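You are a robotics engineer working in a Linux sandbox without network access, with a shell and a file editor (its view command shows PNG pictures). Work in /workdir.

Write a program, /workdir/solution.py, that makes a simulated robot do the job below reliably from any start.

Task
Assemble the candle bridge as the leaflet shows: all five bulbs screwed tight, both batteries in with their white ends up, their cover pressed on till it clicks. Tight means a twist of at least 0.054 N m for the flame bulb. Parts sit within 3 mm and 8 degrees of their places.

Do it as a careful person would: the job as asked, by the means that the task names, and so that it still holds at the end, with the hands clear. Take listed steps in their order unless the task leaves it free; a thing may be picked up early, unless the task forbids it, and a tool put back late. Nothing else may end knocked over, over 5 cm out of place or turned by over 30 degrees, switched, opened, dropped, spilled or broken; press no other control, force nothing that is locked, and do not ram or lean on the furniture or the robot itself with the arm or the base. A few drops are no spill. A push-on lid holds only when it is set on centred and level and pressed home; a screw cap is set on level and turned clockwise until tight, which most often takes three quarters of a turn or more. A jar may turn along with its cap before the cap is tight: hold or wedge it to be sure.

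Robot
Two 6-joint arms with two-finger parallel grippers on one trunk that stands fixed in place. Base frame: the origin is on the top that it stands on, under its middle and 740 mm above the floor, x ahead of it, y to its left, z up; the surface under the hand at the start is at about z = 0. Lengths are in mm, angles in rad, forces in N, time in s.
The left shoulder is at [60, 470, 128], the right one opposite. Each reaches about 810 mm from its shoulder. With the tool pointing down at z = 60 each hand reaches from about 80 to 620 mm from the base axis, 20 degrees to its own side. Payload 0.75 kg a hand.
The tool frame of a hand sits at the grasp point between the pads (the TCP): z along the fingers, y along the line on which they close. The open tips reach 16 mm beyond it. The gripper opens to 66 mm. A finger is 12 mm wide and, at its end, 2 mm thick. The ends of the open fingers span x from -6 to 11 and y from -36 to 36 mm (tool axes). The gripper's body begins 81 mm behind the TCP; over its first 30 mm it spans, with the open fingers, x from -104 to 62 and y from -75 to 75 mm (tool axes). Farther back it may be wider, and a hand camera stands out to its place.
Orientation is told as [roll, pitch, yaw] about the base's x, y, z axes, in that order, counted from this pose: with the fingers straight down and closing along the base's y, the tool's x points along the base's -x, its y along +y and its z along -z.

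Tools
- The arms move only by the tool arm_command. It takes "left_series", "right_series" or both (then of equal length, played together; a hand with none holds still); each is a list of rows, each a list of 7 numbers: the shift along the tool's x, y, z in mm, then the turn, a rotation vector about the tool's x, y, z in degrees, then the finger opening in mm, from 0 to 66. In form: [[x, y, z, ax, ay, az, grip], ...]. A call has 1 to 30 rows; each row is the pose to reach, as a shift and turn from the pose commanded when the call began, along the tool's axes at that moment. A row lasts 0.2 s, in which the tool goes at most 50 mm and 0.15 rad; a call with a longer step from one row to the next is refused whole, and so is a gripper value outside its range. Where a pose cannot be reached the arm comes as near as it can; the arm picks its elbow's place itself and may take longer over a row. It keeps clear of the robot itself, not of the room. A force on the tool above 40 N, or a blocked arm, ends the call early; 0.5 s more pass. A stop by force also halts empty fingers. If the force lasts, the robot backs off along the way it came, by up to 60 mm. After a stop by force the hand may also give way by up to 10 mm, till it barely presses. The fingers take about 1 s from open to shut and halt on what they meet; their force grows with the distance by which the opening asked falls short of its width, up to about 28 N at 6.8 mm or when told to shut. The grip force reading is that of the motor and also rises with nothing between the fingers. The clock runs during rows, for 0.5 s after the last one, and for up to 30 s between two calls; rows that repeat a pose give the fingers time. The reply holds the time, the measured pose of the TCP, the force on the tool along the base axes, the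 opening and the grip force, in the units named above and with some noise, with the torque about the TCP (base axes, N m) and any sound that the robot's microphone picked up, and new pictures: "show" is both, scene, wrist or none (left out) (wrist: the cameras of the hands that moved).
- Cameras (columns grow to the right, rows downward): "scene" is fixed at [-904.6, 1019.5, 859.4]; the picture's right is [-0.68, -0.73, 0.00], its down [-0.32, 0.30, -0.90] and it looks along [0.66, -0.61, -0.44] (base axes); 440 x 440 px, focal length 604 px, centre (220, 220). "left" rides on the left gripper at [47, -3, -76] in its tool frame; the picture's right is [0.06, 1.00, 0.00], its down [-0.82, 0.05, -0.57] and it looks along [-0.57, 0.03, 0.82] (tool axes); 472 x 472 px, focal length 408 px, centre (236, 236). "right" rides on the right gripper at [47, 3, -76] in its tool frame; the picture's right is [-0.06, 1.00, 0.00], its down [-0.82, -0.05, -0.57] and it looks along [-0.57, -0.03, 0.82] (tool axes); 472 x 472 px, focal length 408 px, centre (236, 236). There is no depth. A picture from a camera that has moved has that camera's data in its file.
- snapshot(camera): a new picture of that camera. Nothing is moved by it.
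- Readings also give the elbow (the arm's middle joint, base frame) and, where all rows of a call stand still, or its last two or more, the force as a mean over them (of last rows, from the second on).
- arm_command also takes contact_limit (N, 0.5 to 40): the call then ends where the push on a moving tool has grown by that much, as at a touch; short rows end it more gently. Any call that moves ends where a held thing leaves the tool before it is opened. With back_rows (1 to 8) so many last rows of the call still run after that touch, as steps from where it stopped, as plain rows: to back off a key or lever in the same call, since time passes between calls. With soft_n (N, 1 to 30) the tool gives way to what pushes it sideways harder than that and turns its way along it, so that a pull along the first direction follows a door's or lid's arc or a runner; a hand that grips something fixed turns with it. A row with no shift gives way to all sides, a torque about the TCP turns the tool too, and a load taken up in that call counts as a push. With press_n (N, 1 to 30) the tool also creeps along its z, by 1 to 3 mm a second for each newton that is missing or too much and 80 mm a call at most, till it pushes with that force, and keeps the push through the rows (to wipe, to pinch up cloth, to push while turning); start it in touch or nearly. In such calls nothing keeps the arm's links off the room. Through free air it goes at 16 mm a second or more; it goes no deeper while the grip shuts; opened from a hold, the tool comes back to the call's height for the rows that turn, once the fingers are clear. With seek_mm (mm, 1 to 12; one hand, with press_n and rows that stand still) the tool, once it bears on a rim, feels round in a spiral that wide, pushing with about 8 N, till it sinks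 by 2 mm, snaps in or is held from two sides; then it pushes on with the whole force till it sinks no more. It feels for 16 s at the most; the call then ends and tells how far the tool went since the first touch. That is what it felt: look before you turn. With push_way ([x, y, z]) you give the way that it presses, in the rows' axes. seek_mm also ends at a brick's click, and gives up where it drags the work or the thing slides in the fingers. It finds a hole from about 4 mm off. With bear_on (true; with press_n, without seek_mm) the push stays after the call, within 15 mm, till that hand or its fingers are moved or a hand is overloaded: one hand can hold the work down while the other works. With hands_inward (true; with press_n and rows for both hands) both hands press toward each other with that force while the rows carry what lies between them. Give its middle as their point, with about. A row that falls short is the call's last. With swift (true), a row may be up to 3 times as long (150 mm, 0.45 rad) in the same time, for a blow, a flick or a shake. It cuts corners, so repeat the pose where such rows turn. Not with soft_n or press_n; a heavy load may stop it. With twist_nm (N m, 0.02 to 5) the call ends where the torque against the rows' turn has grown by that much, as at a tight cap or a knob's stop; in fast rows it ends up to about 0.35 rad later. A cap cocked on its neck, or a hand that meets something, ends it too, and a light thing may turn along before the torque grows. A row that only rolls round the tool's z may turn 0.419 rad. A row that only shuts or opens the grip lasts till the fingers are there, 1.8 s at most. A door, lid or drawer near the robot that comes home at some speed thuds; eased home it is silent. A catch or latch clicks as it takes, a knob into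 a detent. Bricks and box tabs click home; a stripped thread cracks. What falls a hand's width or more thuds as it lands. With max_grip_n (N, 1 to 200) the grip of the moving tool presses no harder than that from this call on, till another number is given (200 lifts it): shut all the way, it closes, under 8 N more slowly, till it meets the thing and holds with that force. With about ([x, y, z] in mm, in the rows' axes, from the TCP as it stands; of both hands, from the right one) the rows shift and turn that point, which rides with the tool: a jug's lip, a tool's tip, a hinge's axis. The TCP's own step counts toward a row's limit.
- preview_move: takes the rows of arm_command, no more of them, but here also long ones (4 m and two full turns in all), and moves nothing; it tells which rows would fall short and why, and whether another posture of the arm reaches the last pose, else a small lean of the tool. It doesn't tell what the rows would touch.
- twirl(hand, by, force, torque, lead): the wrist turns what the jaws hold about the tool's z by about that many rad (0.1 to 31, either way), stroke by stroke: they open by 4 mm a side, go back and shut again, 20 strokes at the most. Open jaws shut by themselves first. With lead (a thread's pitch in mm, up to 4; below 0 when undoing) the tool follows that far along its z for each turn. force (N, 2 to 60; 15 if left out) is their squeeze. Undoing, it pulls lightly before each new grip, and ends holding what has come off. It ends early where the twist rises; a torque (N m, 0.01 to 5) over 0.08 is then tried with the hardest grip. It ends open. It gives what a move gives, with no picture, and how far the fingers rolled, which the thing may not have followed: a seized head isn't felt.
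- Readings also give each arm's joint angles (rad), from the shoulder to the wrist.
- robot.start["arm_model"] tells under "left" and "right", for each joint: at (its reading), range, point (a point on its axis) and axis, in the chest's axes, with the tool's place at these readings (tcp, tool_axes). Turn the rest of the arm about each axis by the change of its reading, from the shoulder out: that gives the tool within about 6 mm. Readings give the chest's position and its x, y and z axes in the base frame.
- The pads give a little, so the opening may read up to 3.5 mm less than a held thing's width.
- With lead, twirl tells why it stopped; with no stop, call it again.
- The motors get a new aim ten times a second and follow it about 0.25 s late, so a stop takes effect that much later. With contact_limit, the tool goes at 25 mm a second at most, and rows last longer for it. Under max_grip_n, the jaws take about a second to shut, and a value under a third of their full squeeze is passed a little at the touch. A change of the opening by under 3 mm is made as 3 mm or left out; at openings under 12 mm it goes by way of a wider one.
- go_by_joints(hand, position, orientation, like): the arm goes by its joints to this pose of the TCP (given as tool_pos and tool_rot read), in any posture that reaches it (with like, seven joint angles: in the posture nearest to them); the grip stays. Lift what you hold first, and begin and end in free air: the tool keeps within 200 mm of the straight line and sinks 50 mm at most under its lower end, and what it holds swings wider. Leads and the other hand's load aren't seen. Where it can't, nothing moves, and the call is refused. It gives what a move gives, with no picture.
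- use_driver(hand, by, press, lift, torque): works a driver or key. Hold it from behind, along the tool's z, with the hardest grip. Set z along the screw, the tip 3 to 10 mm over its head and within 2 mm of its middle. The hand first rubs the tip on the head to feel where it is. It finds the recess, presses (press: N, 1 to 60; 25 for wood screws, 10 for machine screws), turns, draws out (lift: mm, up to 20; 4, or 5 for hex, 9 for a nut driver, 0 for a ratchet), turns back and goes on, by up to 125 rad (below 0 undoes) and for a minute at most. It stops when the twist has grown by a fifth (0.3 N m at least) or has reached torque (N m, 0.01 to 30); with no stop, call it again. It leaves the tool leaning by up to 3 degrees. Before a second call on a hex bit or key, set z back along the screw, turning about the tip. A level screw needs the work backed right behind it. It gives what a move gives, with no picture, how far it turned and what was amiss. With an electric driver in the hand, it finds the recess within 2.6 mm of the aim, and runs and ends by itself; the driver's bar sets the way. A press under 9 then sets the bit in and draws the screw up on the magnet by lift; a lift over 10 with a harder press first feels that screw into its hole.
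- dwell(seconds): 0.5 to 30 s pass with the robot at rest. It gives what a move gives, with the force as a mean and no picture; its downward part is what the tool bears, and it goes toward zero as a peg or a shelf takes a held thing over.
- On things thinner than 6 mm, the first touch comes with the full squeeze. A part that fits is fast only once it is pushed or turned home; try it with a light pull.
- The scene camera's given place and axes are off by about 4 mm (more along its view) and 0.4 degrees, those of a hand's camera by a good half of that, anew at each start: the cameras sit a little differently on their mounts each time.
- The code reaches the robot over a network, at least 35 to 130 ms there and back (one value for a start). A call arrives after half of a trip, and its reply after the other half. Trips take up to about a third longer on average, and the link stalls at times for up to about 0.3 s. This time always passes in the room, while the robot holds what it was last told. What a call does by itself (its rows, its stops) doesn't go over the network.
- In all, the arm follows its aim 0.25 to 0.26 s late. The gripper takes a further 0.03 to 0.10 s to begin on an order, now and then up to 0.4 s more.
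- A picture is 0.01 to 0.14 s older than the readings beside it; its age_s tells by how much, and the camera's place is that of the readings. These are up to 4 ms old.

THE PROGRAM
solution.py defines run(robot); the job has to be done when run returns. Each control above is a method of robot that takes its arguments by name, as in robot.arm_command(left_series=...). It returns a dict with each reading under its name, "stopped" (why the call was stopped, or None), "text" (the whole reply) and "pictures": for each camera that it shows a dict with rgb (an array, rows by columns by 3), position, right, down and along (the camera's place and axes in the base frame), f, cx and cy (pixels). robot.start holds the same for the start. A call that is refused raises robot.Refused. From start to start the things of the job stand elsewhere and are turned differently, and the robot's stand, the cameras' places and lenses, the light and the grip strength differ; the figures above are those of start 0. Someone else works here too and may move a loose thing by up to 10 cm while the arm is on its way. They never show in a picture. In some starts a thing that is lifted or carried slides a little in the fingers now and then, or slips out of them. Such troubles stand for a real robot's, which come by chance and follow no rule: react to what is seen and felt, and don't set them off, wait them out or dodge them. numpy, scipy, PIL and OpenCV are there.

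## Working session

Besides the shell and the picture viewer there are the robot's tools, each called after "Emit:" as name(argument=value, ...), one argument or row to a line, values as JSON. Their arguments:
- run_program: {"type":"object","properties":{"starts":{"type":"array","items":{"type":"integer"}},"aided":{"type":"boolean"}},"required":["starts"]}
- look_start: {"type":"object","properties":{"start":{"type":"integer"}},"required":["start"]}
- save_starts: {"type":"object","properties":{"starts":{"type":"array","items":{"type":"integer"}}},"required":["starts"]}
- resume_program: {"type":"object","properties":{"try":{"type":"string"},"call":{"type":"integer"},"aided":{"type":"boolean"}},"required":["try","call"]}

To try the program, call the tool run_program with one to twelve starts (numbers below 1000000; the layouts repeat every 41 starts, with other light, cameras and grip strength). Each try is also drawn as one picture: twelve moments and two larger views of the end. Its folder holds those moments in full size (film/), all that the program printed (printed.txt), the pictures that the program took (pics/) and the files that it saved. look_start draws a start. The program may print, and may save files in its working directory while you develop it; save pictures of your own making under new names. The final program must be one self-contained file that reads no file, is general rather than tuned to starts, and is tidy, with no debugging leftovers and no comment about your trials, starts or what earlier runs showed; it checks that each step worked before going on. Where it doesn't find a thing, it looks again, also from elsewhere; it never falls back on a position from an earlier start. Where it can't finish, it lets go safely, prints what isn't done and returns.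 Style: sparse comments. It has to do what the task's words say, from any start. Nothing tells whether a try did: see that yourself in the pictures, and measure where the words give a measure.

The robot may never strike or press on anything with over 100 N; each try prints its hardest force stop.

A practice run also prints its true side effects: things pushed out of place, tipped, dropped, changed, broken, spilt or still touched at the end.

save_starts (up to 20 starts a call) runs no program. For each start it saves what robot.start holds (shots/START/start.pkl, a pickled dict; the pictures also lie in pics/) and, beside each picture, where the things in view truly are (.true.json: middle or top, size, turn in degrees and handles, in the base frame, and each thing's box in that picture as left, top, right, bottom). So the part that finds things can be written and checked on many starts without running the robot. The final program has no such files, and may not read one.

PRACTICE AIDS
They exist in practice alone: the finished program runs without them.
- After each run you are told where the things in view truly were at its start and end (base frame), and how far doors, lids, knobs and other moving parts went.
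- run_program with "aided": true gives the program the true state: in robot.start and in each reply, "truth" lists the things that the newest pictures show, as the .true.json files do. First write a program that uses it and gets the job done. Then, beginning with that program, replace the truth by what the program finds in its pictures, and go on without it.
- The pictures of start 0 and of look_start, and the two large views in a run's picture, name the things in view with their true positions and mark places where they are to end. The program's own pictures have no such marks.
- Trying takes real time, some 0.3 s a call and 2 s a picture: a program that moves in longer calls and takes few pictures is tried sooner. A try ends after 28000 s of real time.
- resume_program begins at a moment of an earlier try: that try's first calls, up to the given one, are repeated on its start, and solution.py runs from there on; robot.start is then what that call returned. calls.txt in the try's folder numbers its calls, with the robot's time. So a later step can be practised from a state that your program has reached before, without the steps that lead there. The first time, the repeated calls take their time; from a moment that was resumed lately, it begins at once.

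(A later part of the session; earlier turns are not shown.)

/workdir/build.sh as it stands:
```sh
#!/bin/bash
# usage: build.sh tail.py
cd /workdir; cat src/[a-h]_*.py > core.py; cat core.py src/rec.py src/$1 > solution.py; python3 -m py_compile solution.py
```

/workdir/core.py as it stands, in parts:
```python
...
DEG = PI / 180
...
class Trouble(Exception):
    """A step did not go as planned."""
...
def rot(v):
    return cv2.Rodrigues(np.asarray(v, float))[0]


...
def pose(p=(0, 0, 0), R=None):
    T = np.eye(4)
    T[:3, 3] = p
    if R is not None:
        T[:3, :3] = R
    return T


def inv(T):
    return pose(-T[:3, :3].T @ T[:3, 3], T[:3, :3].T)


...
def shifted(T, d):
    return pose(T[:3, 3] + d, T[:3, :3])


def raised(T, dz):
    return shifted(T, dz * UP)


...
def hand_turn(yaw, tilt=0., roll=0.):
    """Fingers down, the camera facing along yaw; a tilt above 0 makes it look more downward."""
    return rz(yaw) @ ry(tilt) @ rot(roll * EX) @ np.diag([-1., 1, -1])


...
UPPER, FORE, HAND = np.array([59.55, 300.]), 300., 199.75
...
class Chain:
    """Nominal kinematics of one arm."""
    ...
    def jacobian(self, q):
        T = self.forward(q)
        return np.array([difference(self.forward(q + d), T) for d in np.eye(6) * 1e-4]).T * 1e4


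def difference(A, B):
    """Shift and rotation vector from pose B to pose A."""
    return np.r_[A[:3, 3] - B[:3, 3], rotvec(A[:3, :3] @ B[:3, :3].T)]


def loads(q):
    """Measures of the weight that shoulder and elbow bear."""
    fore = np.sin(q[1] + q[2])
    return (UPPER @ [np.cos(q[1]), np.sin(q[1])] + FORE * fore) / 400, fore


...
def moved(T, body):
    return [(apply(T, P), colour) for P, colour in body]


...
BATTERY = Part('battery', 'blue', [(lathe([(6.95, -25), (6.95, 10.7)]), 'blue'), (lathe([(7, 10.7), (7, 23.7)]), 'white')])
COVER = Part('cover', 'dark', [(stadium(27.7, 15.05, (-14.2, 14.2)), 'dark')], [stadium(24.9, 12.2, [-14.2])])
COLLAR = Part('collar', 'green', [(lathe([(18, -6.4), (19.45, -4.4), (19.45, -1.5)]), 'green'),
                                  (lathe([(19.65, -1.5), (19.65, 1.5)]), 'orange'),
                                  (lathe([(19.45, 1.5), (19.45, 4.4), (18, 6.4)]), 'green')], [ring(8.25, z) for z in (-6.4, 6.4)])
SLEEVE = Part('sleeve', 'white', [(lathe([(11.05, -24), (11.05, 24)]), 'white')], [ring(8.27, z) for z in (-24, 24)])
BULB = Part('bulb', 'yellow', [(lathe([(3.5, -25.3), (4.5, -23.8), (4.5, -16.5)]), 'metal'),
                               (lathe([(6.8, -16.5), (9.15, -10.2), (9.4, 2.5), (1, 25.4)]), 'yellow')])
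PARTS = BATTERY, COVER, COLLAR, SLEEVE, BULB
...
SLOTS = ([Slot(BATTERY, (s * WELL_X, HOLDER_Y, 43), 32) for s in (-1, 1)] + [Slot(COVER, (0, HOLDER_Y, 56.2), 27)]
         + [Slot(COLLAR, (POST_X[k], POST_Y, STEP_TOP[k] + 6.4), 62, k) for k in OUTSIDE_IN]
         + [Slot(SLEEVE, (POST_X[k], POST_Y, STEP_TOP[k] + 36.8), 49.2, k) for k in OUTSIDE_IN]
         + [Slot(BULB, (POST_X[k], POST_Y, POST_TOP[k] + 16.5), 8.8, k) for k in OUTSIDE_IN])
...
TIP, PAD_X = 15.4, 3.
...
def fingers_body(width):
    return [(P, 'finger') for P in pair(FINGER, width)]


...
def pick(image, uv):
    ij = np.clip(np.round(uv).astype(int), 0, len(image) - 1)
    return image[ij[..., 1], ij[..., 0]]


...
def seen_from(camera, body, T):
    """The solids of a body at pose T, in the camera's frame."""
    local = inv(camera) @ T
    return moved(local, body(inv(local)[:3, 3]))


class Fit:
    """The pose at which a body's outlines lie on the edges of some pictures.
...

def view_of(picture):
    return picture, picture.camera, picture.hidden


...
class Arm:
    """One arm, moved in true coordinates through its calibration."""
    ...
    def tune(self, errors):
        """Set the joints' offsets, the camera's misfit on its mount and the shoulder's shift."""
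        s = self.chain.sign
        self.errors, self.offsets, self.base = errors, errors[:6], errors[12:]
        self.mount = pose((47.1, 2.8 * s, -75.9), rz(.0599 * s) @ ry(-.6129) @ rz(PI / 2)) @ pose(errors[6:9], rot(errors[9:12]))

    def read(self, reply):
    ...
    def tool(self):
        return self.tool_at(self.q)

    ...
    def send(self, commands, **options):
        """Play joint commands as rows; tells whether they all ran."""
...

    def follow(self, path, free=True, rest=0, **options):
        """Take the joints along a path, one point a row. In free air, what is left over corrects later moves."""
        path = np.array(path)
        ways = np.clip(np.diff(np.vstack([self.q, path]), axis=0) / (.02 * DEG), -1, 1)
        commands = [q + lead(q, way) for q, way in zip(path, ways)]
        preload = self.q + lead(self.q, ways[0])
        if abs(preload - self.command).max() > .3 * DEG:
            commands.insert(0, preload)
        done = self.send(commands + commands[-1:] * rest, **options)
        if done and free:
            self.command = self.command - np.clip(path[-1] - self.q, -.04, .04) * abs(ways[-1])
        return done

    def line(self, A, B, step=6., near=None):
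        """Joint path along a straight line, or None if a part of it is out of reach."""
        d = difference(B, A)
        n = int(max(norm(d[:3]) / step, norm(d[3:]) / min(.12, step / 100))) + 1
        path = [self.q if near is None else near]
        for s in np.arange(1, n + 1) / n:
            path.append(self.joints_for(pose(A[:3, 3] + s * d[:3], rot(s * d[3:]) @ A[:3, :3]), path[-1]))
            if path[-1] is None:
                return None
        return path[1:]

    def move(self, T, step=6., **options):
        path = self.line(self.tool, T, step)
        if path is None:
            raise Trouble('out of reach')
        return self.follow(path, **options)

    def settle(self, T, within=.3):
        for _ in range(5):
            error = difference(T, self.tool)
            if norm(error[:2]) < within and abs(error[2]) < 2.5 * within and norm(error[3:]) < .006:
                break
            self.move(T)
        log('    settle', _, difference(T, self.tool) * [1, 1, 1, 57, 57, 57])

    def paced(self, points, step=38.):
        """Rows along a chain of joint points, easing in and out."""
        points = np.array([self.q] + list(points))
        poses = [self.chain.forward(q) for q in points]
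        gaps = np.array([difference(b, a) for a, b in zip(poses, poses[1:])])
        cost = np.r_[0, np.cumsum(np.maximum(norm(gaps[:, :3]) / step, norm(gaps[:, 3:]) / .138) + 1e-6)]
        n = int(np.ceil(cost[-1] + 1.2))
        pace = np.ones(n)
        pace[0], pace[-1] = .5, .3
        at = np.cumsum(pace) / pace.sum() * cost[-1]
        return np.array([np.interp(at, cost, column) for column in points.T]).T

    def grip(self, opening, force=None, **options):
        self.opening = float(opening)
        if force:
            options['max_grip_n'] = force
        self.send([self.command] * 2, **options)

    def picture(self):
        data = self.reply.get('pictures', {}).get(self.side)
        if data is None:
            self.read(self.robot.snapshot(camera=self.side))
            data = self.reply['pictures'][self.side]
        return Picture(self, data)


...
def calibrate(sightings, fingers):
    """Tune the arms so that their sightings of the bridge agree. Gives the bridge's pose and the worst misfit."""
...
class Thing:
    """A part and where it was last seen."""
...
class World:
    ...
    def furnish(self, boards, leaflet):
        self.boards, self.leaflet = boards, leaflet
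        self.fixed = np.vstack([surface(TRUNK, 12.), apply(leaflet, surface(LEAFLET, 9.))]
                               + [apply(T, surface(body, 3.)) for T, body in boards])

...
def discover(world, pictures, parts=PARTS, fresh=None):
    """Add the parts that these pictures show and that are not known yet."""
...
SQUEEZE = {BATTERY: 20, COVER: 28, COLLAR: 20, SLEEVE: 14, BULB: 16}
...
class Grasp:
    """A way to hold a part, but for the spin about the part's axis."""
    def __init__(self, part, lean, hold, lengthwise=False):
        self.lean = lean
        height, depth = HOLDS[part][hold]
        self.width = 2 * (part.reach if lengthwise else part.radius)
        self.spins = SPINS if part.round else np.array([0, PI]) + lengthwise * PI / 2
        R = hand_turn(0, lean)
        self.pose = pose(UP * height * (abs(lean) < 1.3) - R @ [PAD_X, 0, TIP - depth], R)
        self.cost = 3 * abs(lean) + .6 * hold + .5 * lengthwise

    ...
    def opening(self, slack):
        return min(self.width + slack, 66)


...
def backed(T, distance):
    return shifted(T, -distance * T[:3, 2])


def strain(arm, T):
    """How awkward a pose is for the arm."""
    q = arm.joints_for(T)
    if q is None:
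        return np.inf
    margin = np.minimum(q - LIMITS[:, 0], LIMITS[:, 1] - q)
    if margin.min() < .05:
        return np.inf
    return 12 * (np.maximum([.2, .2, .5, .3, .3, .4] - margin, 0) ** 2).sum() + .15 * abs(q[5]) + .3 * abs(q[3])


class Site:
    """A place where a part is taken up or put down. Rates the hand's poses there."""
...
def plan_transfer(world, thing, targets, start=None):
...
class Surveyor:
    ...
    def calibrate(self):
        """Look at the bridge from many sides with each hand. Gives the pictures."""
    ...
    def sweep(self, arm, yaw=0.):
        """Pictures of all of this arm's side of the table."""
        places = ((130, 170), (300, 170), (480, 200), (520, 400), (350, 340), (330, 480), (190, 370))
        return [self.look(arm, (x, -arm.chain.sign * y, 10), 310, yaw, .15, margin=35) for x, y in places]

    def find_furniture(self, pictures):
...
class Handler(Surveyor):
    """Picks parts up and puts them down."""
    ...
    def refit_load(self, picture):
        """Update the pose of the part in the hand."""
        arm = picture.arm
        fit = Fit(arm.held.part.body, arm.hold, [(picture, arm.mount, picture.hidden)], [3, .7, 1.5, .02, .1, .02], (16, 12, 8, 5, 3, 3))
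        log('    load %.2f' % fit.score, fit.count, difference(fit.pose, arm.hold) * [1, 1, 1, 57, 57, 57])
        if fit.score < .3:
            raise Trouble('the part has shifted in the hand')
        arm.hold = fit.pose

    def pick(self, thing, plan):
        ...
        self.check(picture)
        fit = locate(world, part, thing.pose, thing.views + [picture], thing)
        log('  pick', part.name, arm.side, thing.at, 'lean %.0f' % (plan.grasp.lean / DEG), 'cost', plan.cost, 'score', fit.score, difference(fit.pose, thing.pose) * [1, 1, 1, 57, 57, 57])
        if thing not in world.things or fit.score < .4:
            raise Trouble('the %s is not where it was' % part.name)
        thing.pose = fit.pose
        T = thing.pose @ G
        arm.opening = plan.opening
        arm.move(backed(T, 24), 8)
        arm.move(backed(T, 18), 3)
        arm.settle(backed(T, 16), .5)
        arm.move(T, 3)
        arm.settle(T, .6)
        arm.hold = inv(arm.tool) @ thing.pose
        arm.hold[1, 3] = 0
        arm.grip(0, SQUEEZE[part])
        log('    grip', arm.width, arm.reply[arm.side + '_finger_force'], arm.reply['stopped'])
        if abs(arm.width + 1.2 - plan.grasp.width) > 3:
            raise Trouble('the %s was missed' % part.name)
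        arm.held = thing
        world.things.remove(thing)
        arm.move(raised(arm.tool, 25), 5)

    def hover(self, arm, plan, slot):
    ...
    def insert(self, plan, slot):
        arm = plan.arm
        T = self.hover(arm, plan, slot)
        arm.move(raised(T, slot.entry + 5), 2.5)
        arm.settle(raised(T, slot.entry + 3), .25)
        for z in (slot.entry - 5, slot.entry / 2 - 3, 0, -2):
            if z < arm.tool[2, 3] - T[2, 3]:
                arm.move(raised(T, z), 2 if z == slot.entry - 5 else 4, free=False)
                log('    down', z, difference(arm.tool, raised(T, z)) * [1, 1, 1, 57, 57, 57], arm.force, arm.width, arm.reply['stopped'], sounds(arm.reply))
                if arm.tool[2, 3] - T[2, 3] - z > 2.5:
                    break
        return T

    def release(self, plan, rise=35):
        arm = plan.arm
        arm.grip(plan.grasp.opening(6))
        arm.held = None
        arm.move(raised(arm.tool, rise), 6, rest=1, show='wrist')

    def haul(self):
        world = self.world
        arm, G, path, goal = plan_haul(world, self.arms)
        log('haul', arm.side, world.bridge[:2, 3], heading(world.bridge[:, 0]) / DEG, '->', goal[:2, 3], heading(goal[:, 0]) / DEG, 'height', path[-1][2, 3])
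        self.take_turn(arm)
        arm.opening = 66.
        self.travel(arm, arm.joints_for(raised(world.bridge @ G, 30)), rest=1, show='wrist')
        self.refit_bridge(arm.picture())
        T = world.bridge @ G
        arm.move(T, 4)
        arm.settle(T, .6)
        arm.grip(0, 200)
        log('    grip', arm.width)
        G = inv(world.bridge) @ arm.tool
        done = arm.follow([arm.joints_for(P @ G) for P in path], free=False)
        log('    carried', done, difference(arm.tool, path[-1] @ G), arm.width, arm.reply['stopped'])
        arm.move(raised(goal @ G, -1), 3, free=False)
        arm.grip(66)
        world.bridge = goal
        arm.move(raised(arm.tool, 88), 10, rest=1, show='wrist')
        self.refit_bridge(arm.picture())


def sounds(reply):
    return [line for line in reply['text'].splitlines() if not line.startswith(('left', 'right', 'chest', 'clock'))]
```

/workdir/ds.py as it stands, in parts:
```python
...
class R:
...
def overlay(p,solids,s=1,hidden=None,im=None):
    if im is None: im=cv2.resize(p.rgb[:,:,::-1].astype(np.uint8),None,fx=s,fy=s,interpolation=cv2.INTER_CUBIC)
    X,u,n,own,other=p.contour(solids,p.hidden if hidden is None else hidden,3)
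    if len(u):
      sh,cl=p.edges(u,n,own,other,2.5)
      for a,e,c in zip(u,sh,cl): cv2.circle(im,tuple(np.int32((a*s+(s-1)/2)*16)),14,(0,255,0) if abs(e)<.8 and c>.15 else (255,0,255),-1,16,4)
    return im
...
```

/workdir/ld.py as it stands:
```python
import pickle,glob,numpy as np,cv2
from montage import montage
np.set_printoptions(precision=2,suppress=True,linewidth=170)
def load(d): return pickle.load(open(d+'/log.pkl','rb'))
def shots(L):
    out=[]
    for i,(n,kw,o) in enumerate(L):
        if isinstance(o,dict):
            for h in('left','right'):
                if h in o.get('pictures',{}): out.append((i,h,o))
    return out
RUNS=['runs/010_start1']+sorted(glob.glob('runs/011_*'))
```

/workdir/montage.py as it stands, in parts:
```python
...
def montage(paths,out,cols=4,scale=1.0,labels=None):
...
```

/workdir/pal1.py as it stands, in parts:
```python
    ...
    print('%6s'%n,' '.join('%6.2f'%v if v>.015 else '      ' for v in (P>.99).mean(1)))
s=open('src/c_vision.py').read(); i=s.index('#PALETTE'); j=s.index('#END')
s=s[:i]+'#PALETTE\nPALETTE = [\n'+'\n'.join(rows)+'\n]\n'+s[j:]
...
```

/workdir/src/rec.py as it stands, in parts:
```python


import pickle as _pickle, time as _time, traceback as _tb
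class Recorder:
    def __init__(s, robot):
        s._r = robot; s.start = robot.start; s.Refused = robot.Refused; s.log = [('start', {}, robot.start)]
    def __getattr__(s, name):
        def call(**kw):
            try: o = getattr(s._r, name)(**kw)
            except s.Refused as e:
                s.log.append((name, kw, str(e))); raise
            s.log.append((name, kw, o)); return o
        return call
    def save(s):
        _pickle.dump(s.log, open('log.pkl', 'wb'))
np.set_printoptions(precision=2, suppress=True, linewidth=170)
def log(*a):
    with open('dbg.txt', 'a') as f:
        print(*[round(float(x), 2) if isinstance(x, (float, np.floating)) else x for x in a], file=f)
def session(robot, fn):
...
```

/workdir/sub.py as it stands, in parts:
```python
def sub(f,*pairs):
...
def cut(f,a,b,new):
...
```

Emit:
run_program(
  starts=[4],
  aided=true,
)

```text
start 4: the program ran to its end; ended at 65 s after 48 calls; force stops 0; side effects: none; picture: runs/016_start4/film.png
truly, at the start (base frame, mm): candle bridge middle [334.0, 12.0, 64.0], turned 165.0 degrees; candle sleeve middle [469.0, 336.0, 32.0], turned 21.0 degrees; candle collar middle [268.0, 207.0, 15.0], turned -12.0 degrees; candle sleeve middle [349.0, 466.0, 11.0], turned -2.0 degrees; candle collar middle [217.0, 277.0, 11.0], turned -14.0 degrees; candle sleeve middle [415.0, 417.0, 32.0], turned 44.0 degrees; candle collar middle [527.0, 340.0, 15.0], turned 127.0 degrees; candle sleeve middle [402.0, 369.0, 32.0], turned -124.0 degrees; candle collar middle [354.0, 223.0, 15.0], turned -167.0 degrees; candle sleeve middle [499.0, 277.0, 32.0], turned -63.0 degrees; battery middle [500.0, -371.0, 33.0], turned 151.0 degrees; battery middle [403.0, -201.0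, 33.0], turned -114.0 degrees; flame bulb middle [202.0, -253.0, 26.0], turned -26.0 degrees; flame bulb middle [242.0, -221.0, 34.0], turned 58.0 degrees; flame bulb middle [222.0, -372.0, 26.0], turned -157.0 degrees; flame bulb middle [383.0, -376.0, 34.0], turned 77.0 degrees
truly, at the end (base frame, mm): candle bridge middle [334.0, 12.0, 64.0], turned 165.0 degrees; candle sleeve middle [469.0, 336.0, 32.0], turned 21.0 degrees; candle collar middle [268.0, 207.0, 15.0], turned -12.0 degrees; candle sleeve middle [349.0, 466.0, 11.0], turned -2.0 degrees; candle collar middle [217.0, 277.0, 11.0], turned -14.0 degrees; candle sleeve middle [415.0, 417.0, 32.0], turned 44.0 degrees; candle collar middle [527.0, 340.0, 15.0], turned 127.0 degrees; candle sleeve middle [402.0, 369.0, 32.0], turned -124.0 degrees; candle collar middle [354.0, 223.0, 15.0], turned -167.0 degrees; candle sleeve middle [499.0, 277.0, 32.0], turned -63.0 degrees; battery middle [500.0, -371.0, 33.0], turned 151.0 degrees; battery middle [403.0, -201.0, 33.0], turned -114.0 degrees; flame bulb middle [202.0, -253.0, 26.0], turned -26.0 degrees; flame bulb middle [242.0, -221.0, 34.0], turned 58.0 degrees; flame bulb middle [222.0, -372.0, 26.0], turned -157.0 degrees; flame bulb middle [383.0, -376.0, 34.0], turned 77.0 degrees
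```

```bash
cd /workdir && cut -c1-120 runs/016_start4/dbg.txt | sed -E 's/\[ *([-0-9.]+)[^]]*\]/\1/'
```

```text
goto     1.5 0. [ 0.01  0.39 -0.72  0.09  0.11  0.23]
wait     2.6 0. [ 0.02  0.56 -0.36  0.12  0.2   0.21]
wait     6.1 0. [-0.    0.62 -0.22  0.11  0.22  0.2 ]
ramp     8.4 4. [3.8  4.18 2.97 4.   3.7  3.79]
wait     9.4 4. [3.81 4.19 2.97 4.   3.69 3.79]
wait    10.4 4. [3.82 4.2  2.97 4.   3.68 3.8 ]
wait    16.0 4. [3.88 4.29 3.   3.99 3.66 3.79]
back    16.8 3.75 [3.89 4.31 3.3  3.88 3.79 3.83]
back    17.5 3.5 [3.62 4.31 3.39 3.76 3.88 3.6 ]
back    18.3 3.25 [3.5  4.3  3.37 3.35 3.69 3.52]
back    19.0 3. [3.26 4.32 3.4  2.94 3.58 3.23]
back    19.8 2.75 [2.96 4.38 2.81 2.94 2.91 2.92]
back    20.5 2.5 [2.58 4.37 2.64 2.83 2.76 2.57]
back    21.3 2.25 [2.42 4.31 2.02 2.36 2.37 2.5 ]
back    22.1 2. [2.21 4.33 2.08 1.88 2.32 2.32]
back    22.9 1.5 [1.63 4.31 1.88 1.82 2.03 1.73]
back    23.7 1. [1.12 4.02 1.01 1.33 1.24 1.14]
back    24.4 0.5 [0.75 3.53 0.52 0.61 0.65 0.73]
back    25.2 -0. [ 0.14  2.79 -0.37  0.12 -0.12  0.21]
wait    26.2 -0. [ 0.12  2.75 -0.41  0.12 -0.13  0.17]
wait    29.8 -0. [ 0.09  2.61 -0.53  0.11 -0.22  0.16]
jump    30.5 1. [ 0.79  2.56 -0.11  0.99  0.6   0.93]
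wait    31.6 1. [ 0.81  2.56 -0.02  1.    0.62  0.94]
wait    32.6 1. [ 0.83  2.57 -0.01  1.01  0.6   0.95]
goto    34.5 0. [ 0.19  2.14  0.1  -0.1   0.09  0.21]
wait    35.5 0. [ 0.21  2.06 -0.09 -0.09 -0.    0.22]
wait    39.1 0. [ 0.18  1.95 -0.2  -0.1  -0.01  0.21]
ramp    41.2 4. [4.03 4.09 3.21 3.56 3.69 4.02]
wait    42.3 4. [4.06 4.1  3.28 3.58 3.82 4.03]
wait    43.3 4. [4.06 4.11 3.31 3.58 3.82 4.04]
wait    48.9 4. [4.06 4.21 3.51 3.55 3.89 3.98]
back    49.6 3.75 [3.95 4.21 3.5  3.6  3.89 4.03]
back    50.4 3.5 [3.71 4.2  3.52 3.57 3.68 3.8 ]
back    51.1 3.25 [3.3  4.19 3.48 3.49 3.69 3.4 ]
back    51.9 3. [3.14 4.2  2.9  3.23 3.06 2.92]
back    52.6 2.75 [2.87 4.21 2.8  2.93 2.97 2.82]
back    53.4 2.5 [2.68 4.19 2.52 2.45 2.6  2.62]
back    54.2 2.25 [2.39 4.16 2.5  2.38 2.57 2.57]
back    54.9 2. [2.04 4.12 2.07 2.21 2.18 1.81]
back    55.7 1.5 [1.5  3.68 1.43 1.81 1.55 1.39]
back    56.4 1. [0.98 3.25 1.09 1.51 1.22 1.03]
back    57.2 0.5 [0.64 2.81 0.81 0.59 0.97 0.52]
back    57.9 -0. [0.02 2.39 0.29 0.32 0.42 0.06]
wait    59.0 -0. [0.04 2.22 0.07 0.19 0.17 0.03]
wait    62.5 -0. [ 0.02  2.15 -0.01  0.19  0.1   0.02]
jump    63.3 1. [0.92 2.12 0.29 0.51 0.78 0.82]
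wait    64.3 1. [0.98 2.11 0.33 0.49 0.79 0.8 ]
wait    65.4 1. [0.99 2.13 0.4  0.51 0.86 0.85]
real 24.81 cpu 1.08
```

```bash
cd /workdir && cat > src/x_step.py <<'E'
def run(robot): session(robot, job)
def job(robot):
    a = Arm(robot, 'left')
    for q in ((15, 42, 42, 0, 92, 0), (10, 10, 100, 0, 70, 0)):
        q = np.array(q) * DEG; a.follow(a.paced([q + np.array([0, -3, -3, 0, 3, 0]) * DEG])); a.follow(a.paced([q])); T = a.tool
        def show(tag): log('%-6s' % tag, (a.q - q) / DEG, difference(a.tool, T)[:3])
        for k in range(8): a.send([a.command]); show('one')
        for k in range(5): a.send([a.command] * 6); show('six')
        for k in range(5): a.send([a.command] * 2, contact_limit=39); show('limit')
        for k in range(4): a.read(robot.arm_command(right_series=[[0, 0, 0, 0, 0, 0, 66]], show='none')); show('other')
E
./build.sh x_step.py
```

```text
(no output)
```

Emit:
run_program(
  starts=[4],
  aided=true,
)

```text
start 4: the program ran to its end; ended at 53 s after 48 calls; force stops 0; side effects: none; picture: runs/017_start4/film.png
truly, at the start (base frame, mm): candle bridge middle [334.0, 12.0, 64.0], turned 165.0 degrees; candle sleeve middle [469.0, 336.0, 32.0], turned 21.0 degrees; candle collar middle [268.0, 207.0, 15.0], turned -12.0 degrees; candle sleeve middle [349.0, 466.0, 11.0], turned -2.0 degrees; candle collar middle [217.0, 277.0, 11.0], turned -14.0 degrees; candle sleeve middle [415.0, 417.0, 32.0], turned 44.0 degrees; candle collar middle [527.0, 340.0, 15.0], turned 127.0 degrees; candle sleeve middle [402.0, 369.0, 32.0], turned -124.0 degrees; candle collar middle [354.0, 223.0, 15.0], turned -167.0 degrees; candle sleeve middle [499.0, 277.0, 32.0], turned -63.0 degrees; battery middle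 [500.0, -371.0, 33.0], turned 151.0 degrees; battery middle [403.0, -201.0, 33.0], turned -114.0 degrees; flame bulb middle [202.0, -253.0, 26.0], turned -26.0 degrees; flame bulb middle [242.0, -221.0, 34.0], turned 58.0 degrees; flame bulb middle [222.0, -372.0, 26.0], turned -157.0 degrees; flame bulb middle [383.0, -376.0, 34.0], turned 77.0 degrees
truly, at the end (base frame, mm): candle bridge middle [334.0, 12.0, 64.0], turned 165.0 degrees; candle sleeve middle [469.0, 336.0, 32.0], turned 21.0 degrees; candle collar middle [268.0, 207.0, 15.0], turned -12.0 degrees; candle sleeve middle [349.0, 466.0, 11.0], turned -2.0 degrees; candle collar middle [217.0, 277.0, 11.0], turned -14.0 degrees; candle sleeve middle [415.0, 417.0, 32.0], turned 44.0 degrees; candle collar middle [527.0, 340.0, 15.0], turned 127.0 degrees; candle sleeve middle [402.0, 369.0, 32.0], turned -124.0 degrees; candle collar middle [354.0, 223.0, 15.0], turned -167.0 degrees; candle sleeve middle [499.0, 277.0, 32.0], turned -63.0 degrees; battery middle [500.0, -371.0, 33.0], turned 151.0 degrees; battery middle [403.0, -201.0, 33.0], turned -114.0 degrees; flame bulb middle [202.0, -253.0, 26.0], turned -26.0 degrees; flame bulb middle [242.0, -221.0, 34.0], turned 58.0 degrees; flame bulb middle [222.0, -372.0, 26.0], turned -157.0 degrees; flame bulb middle [383.0, -376.0, 34.0], turned 77.0 degrees
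```

```bash
cd /workdir && cut -c1-120 runs/017_start4/dbg.txt
```

```text
one    [-0.03  0.6  -0.42 -0.19  0.46 -0.37] [ 0.08 -0.02  0.03]
one    [-0.06  0.61 -0.42 -0.18  0.46 -0.38] [ 0.17  0.15 -0.06]
one    [-0.06  0.61 -0.42 -0.18  0.45 -0.38] [ 0.18  0.15 -0.15]
one    [-0.08  0.62 -0.43 -0.13  0.46 -0.39] [ 0.19  0.24 -0.19]
one    [-0.08  0.63 -0.42 -0.13  0.46 -0.39] [ 0.19  0.24 -0.27]
one    [-0.09  0.63 -0.42 -0.15  0.46 -0.34] [ 0.22  0.37 -0.36]
one    [-0.09  0.66 -0.44 -0.15  0.45 -0.34] [ 0.31  0.37 -0.49]
one    [-0.09  0.66 -0.44 -0.15  0.45 -0.34] [ 0.31  0.37 -0.49]
six    [-0.08  0.69 -0.43 -0.15  0.43 -0.34] [ 0.32  0.28 -0.84]
six    [-0.11  0.7  -0.42 -0.1   0.43 -0.35] [ 0.33  0.34 -1.02]
six    [-0.11  0.78 -0.52 -0.1   0.46 -0.35] [ 0.53  0.31 -1.24]
six    [-0.15  0.79 -0.52 -0.11  0.46 -0.37] [ 0.64  0.75 -1.32]
six    [-0.16  0.81 -0.52 -0.11  0.44 -0.37] [ 0.71  0.76 -1.5 ]
limit  [-0.16  0.82 -0.51 -0.11  0.47 -0.38] [ 0.62  0.87 -1.65]
limit  [-0.16  0.83 -0.51 -0.11  0.47 -0.38] [ 0.62  0.87 -1.74]
limit  [-0.16  0.83 -0.51 -0.11  0.46 -0.38] [ 0.63  0.87 -1.83]
limit  [-0.15  0.85 -0.49 -0.11  0.46 -0.37] [ 0.57  0.68 -2.09]
limit  [-0.16  0.89 -0.52 -0.09  0.47 -0.37] [ 0.65  0.75 -2.25]
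other  [-0.17  0.9  -0.53 -0.09  0.46 -0.38] [ 0.72  0.84 -2.34]
other  [-0.17  0.91 -0.52 -0.09  0.45 -0.38] [ 0.72  0.84 -2.43]
other  [-0.17  0.91 -0.52 -0.09  0.45 -0.38] [ 0.73  0.84 -2.52]
other  [-0.17  0.91 -0.52 -0.09  0.45 -0.38] [ 0.73  0.84 -2.52]
one    [-0.08 -0.41  0.62  0.   -0.32  0.  ] [-0.62  0.02 -0.99]
one    [-0.08 -0.39  0.64  0.   -0.33  0.  ] [-0.7   0.02 -1.24]
one    [-0.09 -0.41  0.71  0.   -0.37  0.  ] [-0.94  0.12 -1.44]
one    [-0.1  -0.37  0.7  -0.   -0.34 -0.  ] [-0.94  0.21 -1.66]
one    [-0.09 -0.36  0.71 -0.   -0.35 -0.  ] [-1.01  0.21 -1.74]
one    [-0.1  -0.33  0.71 -0.01 -0.35 -0.01] [-0.98  0.29 -1.95]
one    [-0.1  -0.33  0.73 -0.01 -0.35 -0.01] [-1.05  0.29 -2.03]
one    [-0.07 -0.33  0.74 -0.05 -0.36  0.02] [-1.12  0.24 -2.11]
six    [-0.07 -0.31  0.77 -0.1  -0.34  0.03] [-1.3   0.39 -2.36]
six    [-0.06 -0.29  0.79 -0.1  -0.36  0.03] [-1.38  0.38 -2.6 ]
six    [-0.09 -0.21  0.76 -0.11 -0.36  0.02] [-1.2   0.55 -3.04]
six    [-0.09 -0.19  0.78 -0.11 -0.4   0.02] [-1.18  0.54 -3.24]
six    [-0.09 -0.18  0.8  -0.11 -0.41  0.02] [-1.25  0.54 -3.4 ]
limit  [-0.09 -0.17  0.81 -0.11 -0.42  0.02] [-1.26  0.54 -3.48]
limit  [-0.09 -0.18  0.83 -0.11 -0.41  0.02] [-1.4   0.62 -3.56]
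limit  [-0.09 -0.15  0.82 -0.11 -0.38  0.02] [-1.47  0.63 -3.7 ]
limit  [-0.09 -0.12  0.8  -0.11 -0.38  0.02] [-1.4   0.62 -3.87]
limit  [-0.09 -0.11  0.81 -0.11 -0.38  0.02] [-1.4   0.62 -3.95]
other  [-0.09 -0.1   0.81 -0.11 -0.39  0.02] [-1.4   0.62 -4.03]
other  [-0.09 -0.1   0.81 -0.11 -0.39  0.02] [-1.4   0.62 -4.03]
other  [-0.09 -0.1   0.83 -0.11 -0.39  0.02] [-1.47  0.62 -4.12]
other  [-0.11 -0.11  0.84 -0.12 -0.39  0.01] [-1.54  0.78 -4.12]
real 22.4 cpu 1.47
```

```bash
cd /workdir && cat > t.py <<'E'
from ds import *
L=load('runs/016_start4'); np.set_printoptions(precision=1)
for i,(n,kw,o) in enumerate(L):
    if n=='go_by_joints': C=pose(kw['position'],Rotation.from_euler('xyz',kw['orientation']).as_matrix()@hand_turn(0))
    if n=='arm_command':
        r=kw['left_series'][-1]; C=C@pose(r[:3],rot(np.array(r[3:6])*DEG)); e=Rotation.from_matrix(C[:3,:3]@hand_turn(0).T).as_euler('xyz')
        print(i,C[:3,3],e*1000,'meas',np.array(o['left_tool_pos']),np.array(o['left_tool_rot'])*1000,'d',np.array(o['left_tool_rot'])*1000-e*1000)
E
python3 t.py
```

```text
4 [580.7 276.1 125.7] [ -69.3    4.6 -269.3] meas [579.4 278.5 118.6] [ -68.   20. -269.] d [ 1.3 15.4  0.3]
8 [582.  279.1 126.7] [ -65.3   -0.3 -268.5] meas [579.8 277.9 119. ] [ -66.   17. -269.] d [-0.7 17.3 -0.5]
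9 [583.2 282.1 127.8] [ -61.2   -5.2 -267.8] meas [580.9 280.8 119.4] [ -65.   17. -269.] d [-3.8 22.2 -1.2]
10 [584.4 285.2 128.9] [ -57.1  -10.  -267.1] meas [582.3 283.  119.3] [ -58.   14. -267.] d [-0.9 24.   0.1]
11 [585.6 288.3 129.9] [ -52.9  -14.8 -266.4] meas [584.  286.3 119.2] [ -51.   11. -267.] d [ 1.9 25.8 -0.6]
12 [586.8 291.3 131. ] [ -48.7  -19.6 -265.8] meas [585.4 289.  115.6] [ -51.   11. -267.] d [-2.3 30.6 -1.2]
13 [588.  294.4 132.1] [ -44.5  -24.3 -265.3] meas [586.8 292.8 114.7] [ -49.   10. -265.] d [-4.5 34.3  0.3]
14 [589.1 297.5 133.2] [ -40.2  -29.  -264.7] meas [587.2 296.  111.9] [ -40.   12. -264.] d [ 0.2 41.   0.7]
15 [590.2 300.6 134.3] [ -35.9  -33.7 -264.2] meas [588.6 299.4 112. ] [ -32.   11. -262.] d [ 3.9 44.7  2.2]
16 [592.4 306.9 136.5] [ -27.2  -43.  -263.4] meas [590.8 304.8 111.2] [ -32.    9. -262.] d [-4.8 52.   1.4]
17 [594.4 313.1 138.7] [ -18.3  -52.1 -262.7] meas [592.9 311.1 109.4] [ -23.    5. -262.] d [-4.7 57.1  0.7]
18 [596.4 319.4 140.9] [  -9.2  -61.  -262.2] meas [595.1 316.8 111.5] [ -11.   -7. -262.] d [-1.8 54.   0.2]
19 [598.3 325.8 143.2] [   0.   -69.8 -261.8] meas [597.2 324.2 114.1] [  -2.  -17. -260.] d [-2.  52.8  1.8]
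22 [594.4 313.1 138.7] [ -18.3  -52.1 -262.7] meas [593.1 315.7 117.7] [ -18.  -12. -260.] d [ 0.3 40.1  2.7]
28 [443.4 360.6 103.3] [ -60.7   74.9 -155.2] meas [440.6 362.6  98.8] [ -53.   84. -157.] d [ 7.7  9.1 -1.8]
32 [443.7 363.2 103.7] [ -57.2   69.9 -156.2] meas [441.5 362.8  99.3] [ -53.   84. -155.] d [ 4.2 14.1  1.2]
33 [444.1 365.8 104.2] [ -53.6   65.  -157.1] meas [442.8 364.3  99.5] [ -52.   80. -155.] d [ 1.6 15.   2.1]
34 [444.3 368.4 104.6] [ -50.1   60.1 -158.1] meas [443.3 367.4  99.3] [ -52.   80. -155.] d [-1.9 19.9  3.1]
35 [444.6 370.9 105.1] [ -46.4   55.2 -159.2] meas [442.9 369.5  96.3] [ -49.   78. -162.] d [-2.6 22.8 -2.8]
36 [444.9 373.5 105.5] [ -42.8   50.4 -160.3] meas [443.3 372.4  95.7] [ -44.   78. -160.] d [-1.2 27.6  0.3]
37 [445.1 376.1 106. ] [ -39.1   45.7 -161.4] meas [443.9 375.3  94.5] [ -37.   77. -162.] d [ 2.1 31.3 -0.6]
38 [445.4 378.7 106.5] [ -35.4   40.9 -162.5] meas [444.3 377.5  94.5] [ -35.   75. -159.] d [ 0.4 34.1  3.5]
39 [445.6 381.3 106.9] [ -31.6   36.2 -163.7] meas [444.1 380.6  92.6] [ -34.   75. -166.] d [-2.4 38.8 -2.3]
40 [446.  386.4 107.9] [ -23.9   26.9 -166.2] meas [444.2 385.7  92.5] [ -28.   66. -166.] d [-4.1 39.1  0.2]
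41 [446.3 391.6 108.8] [ -16.1   17.8 -168.8] meas [444.6 390.3  93.9] [ -23.   59. -164.] d [-6.9 41.2  4.8]
42 [446.5 396.7 109.8] [  -8.1    8.8 -171.6] meas [445.3 395.6  95.4] [  -9.   52. -173.] d [-0.9 43.2 -1.4]
43 [446.7 401.8 110.7] [   0.     0.  -174.5] meas [445.5 400.7  95.8] [  -5.   44. -171.] d [-5.  44.   3.5]
46 [446.3 391.6 108.8] [ -16.1   17.8 -168.8] meas [443.2 394.3  97.6] [  -7.   45. -173.] d [ 9.1 27.2 -4.2]
```

```bash
cd /workdir && cat > t.py <<'E'
from ds import *
d='runs/015_start4'; L=load(d); er=pickle.load(open(d+'/cal.pkl','rb'))[0]
arms={h:Arm(R(L[0][2]),h) for h in('left','right')}
for a,e in zip(arms.values(),er): a.tune(e); a.calibrated=True
ims=[]
for i,h,part,g in((140,'left',SLEEVE,Grasp(SLEEVE,-10*DEG,0)),(121,'left',COLLAR,Grasp(COLLAR,10*DEG,0)),(52,'right',BATTERY,Grasp(BATTERY,0,0))):
    a=arms[h]; a.read(L[i][2]); p=a.picture(); H=inv(g.pose)
    for sp in ([.01,.01,.01,1e-4,1e-4,1e-4],[3,.7,1.5,.02,.1,.02]):
        f=Fit(part.body,H,[(p,a.mount,p.hidden)],sp,(16,12,8,5,3,3)); print(f.score,difference(f.pose,H)*[1,1,1,57,57,57],a.width)
        im=overlay(p,seen_from(a.mount,part.body,f.pose),2); im=overlay(p,moved(inv(a.mount),fingers_body(a.width)),2,np.zeros_like(p.hidden),im); ims.append(im[100:620,260:700])
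montage(ims,'v/a.png',4,.9)
E
python3 t.py
```

```text
0.3024105470289568 [-0. -0. -0. -0. -0.  0.] 21.0
0.9169630178731589 [-0.3   0.06 -1.03  0.03 -0.07  0.06] 21.0
0.4010932698254077 [-0.01  0.   -0.   -0.    0.   -0.  ] 37.5
0.7137161687824898 [-0.37  0.19  0.02 -0.28  1.36 -0.23] 37.5
0.27885110598456686 [-0. -0.  0.  0. -0. -0.] 12.6
0.8619148718098236 [-1.76  0.03 -0.73 -0.15 -0.01  0.04] 12.6
```

View /workdir/v/a.png

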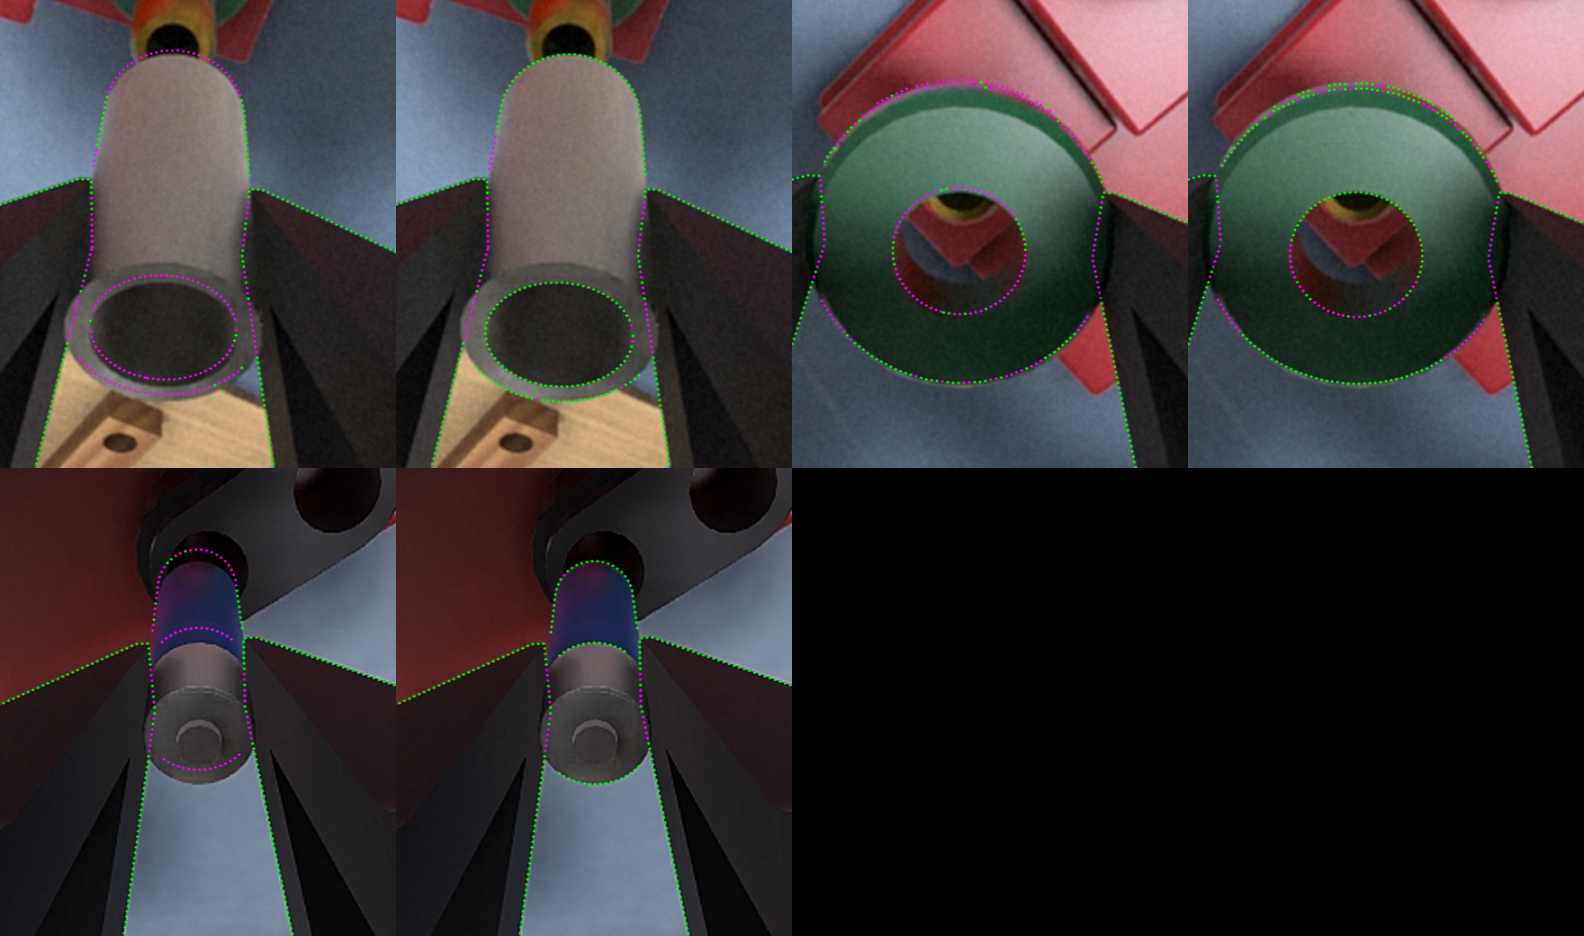

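```bash
cd /workdir && cat > t.py <<'E'
from ds import *
data=pickle.load(open('lag.pkl','rb')); np.set_printoptions(precision=3)
rows=[]
for d in data:
    L=load(d)
    for h,i,q,lag,w,v,rest,wd,T in data[d]:
        o=L[i][2]; J=Chain(h).jacobian(q); tau=-(J[:3].T@o[h+'_force']/1000+J[3:].T@o[h+'_ft_torque'])
        rows.append(np.r_[tau,lag,loads(q)[0],loads(q)[1],w])
A=np.array(rows)
for j in range(6):
    X=np.c_[A[:,j],np.ones(len(A)),A[:,12],A[:,13]]; y=A[:,6+j]; c=np.linalg.lstsq(X,y,rcond=None)[0]; w=A[:,14+j]
    print(j+1,c,'k=%.0f Nm/rad'%(57.3/c[0]),'resid %.3f'%(y-X@c).std(),'tau+ %.2f±%.2f tau- %.2f±%.2f'%(np.median(A[w>0,j]),A[w>0,j].std(),np.median(A[w<0,j]),A[w<0,j].std()))
L=load('runs/015_start4'); a=Arm(R(L[0][2]),'right')
for i in(106,107,108,109):
    o=L[i][2]; a.read(o); J=a.chain.jacobian(a.q); print(-(J[:3].T@o['right_force']/1000+J[3:].T@o['right_ft_torque']),[r[3] for r in data['runs/015_start4'] if r[1]==i])
E
python3 t.py
```

```text
1 [ 0.116  0.95   0.291 -1.341] k=494 Nm/rad resid 0.614 tau+ 0.26±0.66 tau- -0.26±0.65
2 [-0.002  3.694 -0.319 -4.657] k=-25870 Nm/rad resid 1.106 tau+ -0.95±1.81 tau- 0.15±1.23
3 [ 0.087  2.101 -0.442 -1.989] k=658 Nm/rad resid 0.799 tau+ 3.78±1.40 tau- -4.60±1.55
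4 [-0.33   0.264 -0.193 -0.04 ] k=-174 Nm/rad resid 0.391 tau+ -0.03±0.31 tau- -0.02±0.32
5 [-0.022 -2.602  0.108  2.449] k=-2621 Nm/rad resid 0.785 tau+ -1.28±2.70 tau- 0.33±2.75
6 [ 1.712  1.451  0.086 -1.624] k=33 Nm/rad resid 0.913 tau+ 0.02±0.04 tau- -0.02±0.03
[-0.458  2.699  2.218 -0.283  0.273  0.043] [array([ 0.006, -0.682,  0.009, -0.272, -0.205,  0.081])]
[ 0.03   2.524  2.368 -0.139  0.514 -0.026] [array([ 0.055, -0.466, -0.336, -0.279,  0.172, -0.146])]
[ 0.362  7.982  7.926 -0.146  2.34   0.043] [array([ 0.081, -0.191, -0.051, -0.317, -0.006, -0.086])]
[ 0.614 14.684  9.28  -0.498  0.117  0.008] []
```

```bash
cd /workdir && python3 - <<'E'
from sub import *
cut('a_base.py','def loads(q)',None,'''STIFFNESS = np.array([70., 440., 380., 130., 60., 17.]) * 1000


def lead(q, way):
    """How far the command must be ahead of the joints to move them this way against sag and friction."""
    load = (UPPER @ [np.cos(q[1]), np.sin(q[1])] + FORE * np.sin(q[1] + q[2])) / 400
    sag = np.array([0, .15 - 1.25 * load, -.4, 0, 0, 0])
    friction = np.array([.14, .35 + .63 * load, .42, .13, .15, .14])
    return (sag + way * friction) * DEG


''')
cut('d_arm.py','    def follow(','    def line(','''    def follow(self, path, learn=1., rest=0, **options):
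        """Take the joints along a path, one point a row. A share of the error that is left corrects later moves."""
        path = np.array(path)
        padded = np.vstack([self.q, self.q, path, path[-1]])
        ways = np.clip((padded[3:] - padded[:-3]) / (np.array([.03, .15, .12, .05, .05, .05]) * DEG), -1, 1)
        commands = [q + lead(q, way) for q, way in zip(path, ways)]
        preload = self.q + lead(self.q, ways[0])
        if abs(preload - self.command).max() > .3 * DEG:
            commands.insert(0, preload)
        done = self.send(commands + commands[-1:] * rest, **options)
        if done:
            self.command = self.command - learn * np.clip(path[-1] - self.q, -.04, .04) * abs(ways[-1])
        return done

    def relax(self, **options):
        """Stop pushing and stay where the hand is."""
        self.send([self.q + lead(self.q, 0)], **options)

    def pushing(self, q, force):
        """The command with which the hand, blocked at q, pushes straight down with this force."""
        torques = self.chain.jacobian(q)[2] * -force
        return q + lead(q, np.clip(torques / 500, -1, 1)) + torques / STIFFNESS

''')
cut('d_arm.py','    def move(','    def paced(','''    def move(self, T, step=6., learn=.5, rest=1, **options):
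        path = self.line(self.tool, T, step)
        if path is None:
            raise Trouble('out of reach')
        if not self.follow(path, learn, rest, **options):
            raise Trouble('the hand ran into something')

''')
sub('c_vision.py','def view_of(','''def best_fit(body, T, views, spread, shifts, reaches=(9, 6, 4, 3, 3)):
    """The best of the fits that begin at these shifts from T."""
    best = None
    for shift in shifts:
        fit = Fit(body, shifted(T, shift), views, spread, reaches, T)
        if best is None or fit.score > best.score:
            best = fit
        if best.score > .85:
            break
    return best


def view_of(''')
sub('e_zplan.py','''    return 12 * (np.maximum([.2, .2, .5, .3, .3, .4] - margin, 0) ** 2).sum()''','''    return 12 * (np.maximum([.2, .2, .75, .3, .3, .4] - margin, 0) ** 2).sum()''',
 '''R @ [PAD_X, 0, TIP - depth]''','''R @ [0 if part is BULB and not lean else PAD_X, 0, TIP - depth]''')
sub('g_handle.py','''        fit = Fit(arm.held.part.body, arm.hold, [(picture, arm.mount, picture.hidden)], [3, .7, 1.5, .02, .1, .02], (16, 12, 8, 5, 3, 3))
''','''        fit = best_fit(arm.held.part.body, arm.hold, [(picture, arm.mount, picture.hidden)], [3, .7, 1.5, .02, .1, .02],
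                       [(0, 0, 0), (-1.5, 0, -1), (1.5, 0, 1), (0, 0, 4), (-4, 0, 0), (4, 0, 0), (0, 0, -4)])
''','''        arm.move(backed(T, 24), 8)
        arm.move(backed(T, 18), 3)
        arm.settle(backed(T, 16), .5)
        arm.move(T, 3)
        arm.settle(T, .6)
        arm.hold = inv(arm.tool) @ thing.pose
        arm.hold[1, 3] = 0
        arm.grip(0, SQUEEZE[part])
''','''        for distance in (26, 12, 4, 0):
            arm.move(backed(T, distance), 2.5 + distance / 4)
        log('    at', difference(arm.tool, T) * [1, 1, 1, 57, 57, 57])
        arm.grip(0, SQUEEZE[part])
        arm.hold = inv(arm.tool) @ thing.pose
        arm.hold[1, 3] = 0
''','''        arm.move(raised(arm.tool, 25), 5)
''','''        arm.move(raised(arm.tool, 25), 5, 0, 0)
''','''        arm.move(T, 4)
        arm.settle(T, .6)
''','''        arm.move(raised(T, 12), 5)
        arm.move(T, 4)
''','''for P in path], free=False)''','''for P in path], 0)''','''        arm.move(raised(goal @ G, -1), 3, free=False)
        arm.grip(66)''','''        arm.move(raised(goal @ G, -1), 3, 0)
        arm.grip(66)''','arm.move(raised(arm.tool, 88), 10, rest=1,','arm.move(raised(arm.tool, 88), 10,',"rise), 6, rest=1, show","rise), 6, show",
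'''        arm.grip(plan.grasp.opening(6))
''','''        arm.relax()
        arm.grip(plan.grasp.opening(6))
''')
cut('g_handle.py','        arm.move(raised(T, slot.entry + 5)','        return T','''        for z in (slot.entry + 6, slot.entry + 2.5, slot.entry - 6, slot.entry / 2 - 3, -3):
            if z < arm.tool[2, 3] - T[2, 3] - 1:
                arm.move(raised(T, z), 2 if z >= slot.entry - 6 else 4, .5 * (z > slot.entry))
                log('    down', z, difference(arm.tool, raised(T, z)) * [1, 1, 1, 57, 57, 57], arm.force, *sounds(arm.reply))
                if arm.tool[2, 3] - T[2, 3] - z > 4.5:
                    break
''')
sub('d_arm.py','''        self.send([self.command] * 2, **options)''','''        self.send([self.command], **options)''')
sub('g_handle.py',"'left', 'right', 'chest', 'clock'","'left', 'right', 'chest', 'clock', 'pic', 'truth'")
E
cat >> src/rec.py <<'E'
def checkpoint(s, robot):
    w = s.world; n = len(robot.log) - 1 + robot.first
    st = dict(arms=[(a.errors, a.command, a.opening, a.held and PARTS.index(a.held.part), a.hold) for a in s.arms], bridge=w.bridge, boards=w.boards, leaflet=w.leaflet,
              things=[(PARTS.index(t.part), t.pose) for t in w.things], seated={SLOTS.index(k): T for k, T in w.seated.items()}, call=n)
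    robot.states[n] = st; log('CHECKPOINT', n)
def restore(s, robot):
    import base64
    st = _pickle.loads(base64.b64decode(STATE)); w = s.world; robot.first = st['call']
    for a, (e, c, o, held, hold) in zip(s.arms, st['arms']):
        a.tune(e); a.calibrated = True; a.command, a.opening, a.hold = c, o, hold
        a.held = None if held is None else Thing(PARTS[held], pose())
    w.bridge = st['bridge']; w.furnish(st['boards'], st['leaflet'])
    w.things = [Thing(PARTS[k], T) for k, T in st['things']]; w.seated = {SLOTS[k]: T for k, T in st['seated'].items()}
E
python3 - <<'E'
import sys; sys.path.insert(0,'/workdir')
from sub import *
sub('rec.py',"s.log = [('start', {}, robot.start)]","s.log = [('start', {}, robot.start)]; s.states = {}; s.first = 0","open('log.pkl', 'wb'))","open('log.pkl', 'wb')); _pickle.dump(s.states, open('states.pkl', 'wb'))")
E
cat > build.sh <<'E'
#!/bin/bash
# usage: build.sh tail.py [run call]
cd /workdir; cat src/[a-h]_*.py > core.py; cat core.py src/rec.py src/$1 > solution.py
if [ -n "$2" ]; then python3 -c "
import pickle,base64
print('STATE =',base64.b64encode(pickle.dumps(pickle.load(open('runs/$2/states.pkl','rb'))[$3])))" >> solution.py; else echo "STATE = None" >> solution.py; fi
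python3 -m py_compile solution.py
E
cat > src/x_one.py <<'E'
def run(robot): session(robot, job)
def job(robot):
    s = Handler(robot); w = s.world
    if STATE: restore(s, robot)
    else:
        pictures = s.calibrate()
        for arm in s.arms[::-1]: pictures += s.sweep(arm)
        s.find_furniture(pictures); discover(w, pictures)
        s.haul()
    for slot in [SLOTS[i] for i in (0, 1, 2, 3, 8, 13)]:
        if slot in w.seated: continue
        checkpoint(s, robot)
        targets = [Site(w, a, w.bridge @ slot.pose, None, slot.entry + 10) for a in s.arms]
        plan, thing = min(((plan_transfer(w, t, targets), t) for t in w.things if t.part is slot.part), key=lambda p: p[0].cost)
        s.pick(thing, plan); T = s.insert(plan, slot); arm = plan.arm
        if slot.part is COVER:
            q = arm.q
            for f in (8, 12, 16, 20, 24, 28, 32):
                ok = arm.send([arm.pushing(q, f)] * 3); log('press', f, difference(arm.tool, T) * [1, 1, 1, 57, 57, 57], arm.force, *sounds(arm.reply))
                if not ok or sounds(arm.reply): break
        if slot.part is BULB:
            checkpoint(s, robot); screw(s, robot, arm, T)
        s.release(plan); w.seated[slot] = slot.pose
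def screw(s, robot, arm, T):
    turned = 0; q = arm.q.copy()
    for stroke, force in enumerate((16, 16, 16, 28)):
        arm.grip(0, force)
        while q[5] < 2.5:
            q[5] += .4; turned += .4; c = arm.pushing(q, 3); arm.send([c + np.array([0, 0, 0, 0, 0, d]) for d in (-.2, 0, 0)])
            log('turn %.1f' % turned, 'z %.1f' % (arm.tool[2, 3] - T[2, 3]), 'lag %.2f' % ((q[5] - arm.q[5]) / DEG), arm.reply['right_ft_torque'][2], arm.width, *sounds(arm.reply))
        arm.relax(); arm.grip(28, show='wrist'); log([t for t in arm.reply.get('truth', []) if t['name'] == 'flame bulb' and t['centre'][2] > 80])
        q = arm.q.copy(); q[5] = -1.2; arm.follow(arm.paced([q]), 0)
E
./build.sh x_one.py
```

```text
(no output)
```

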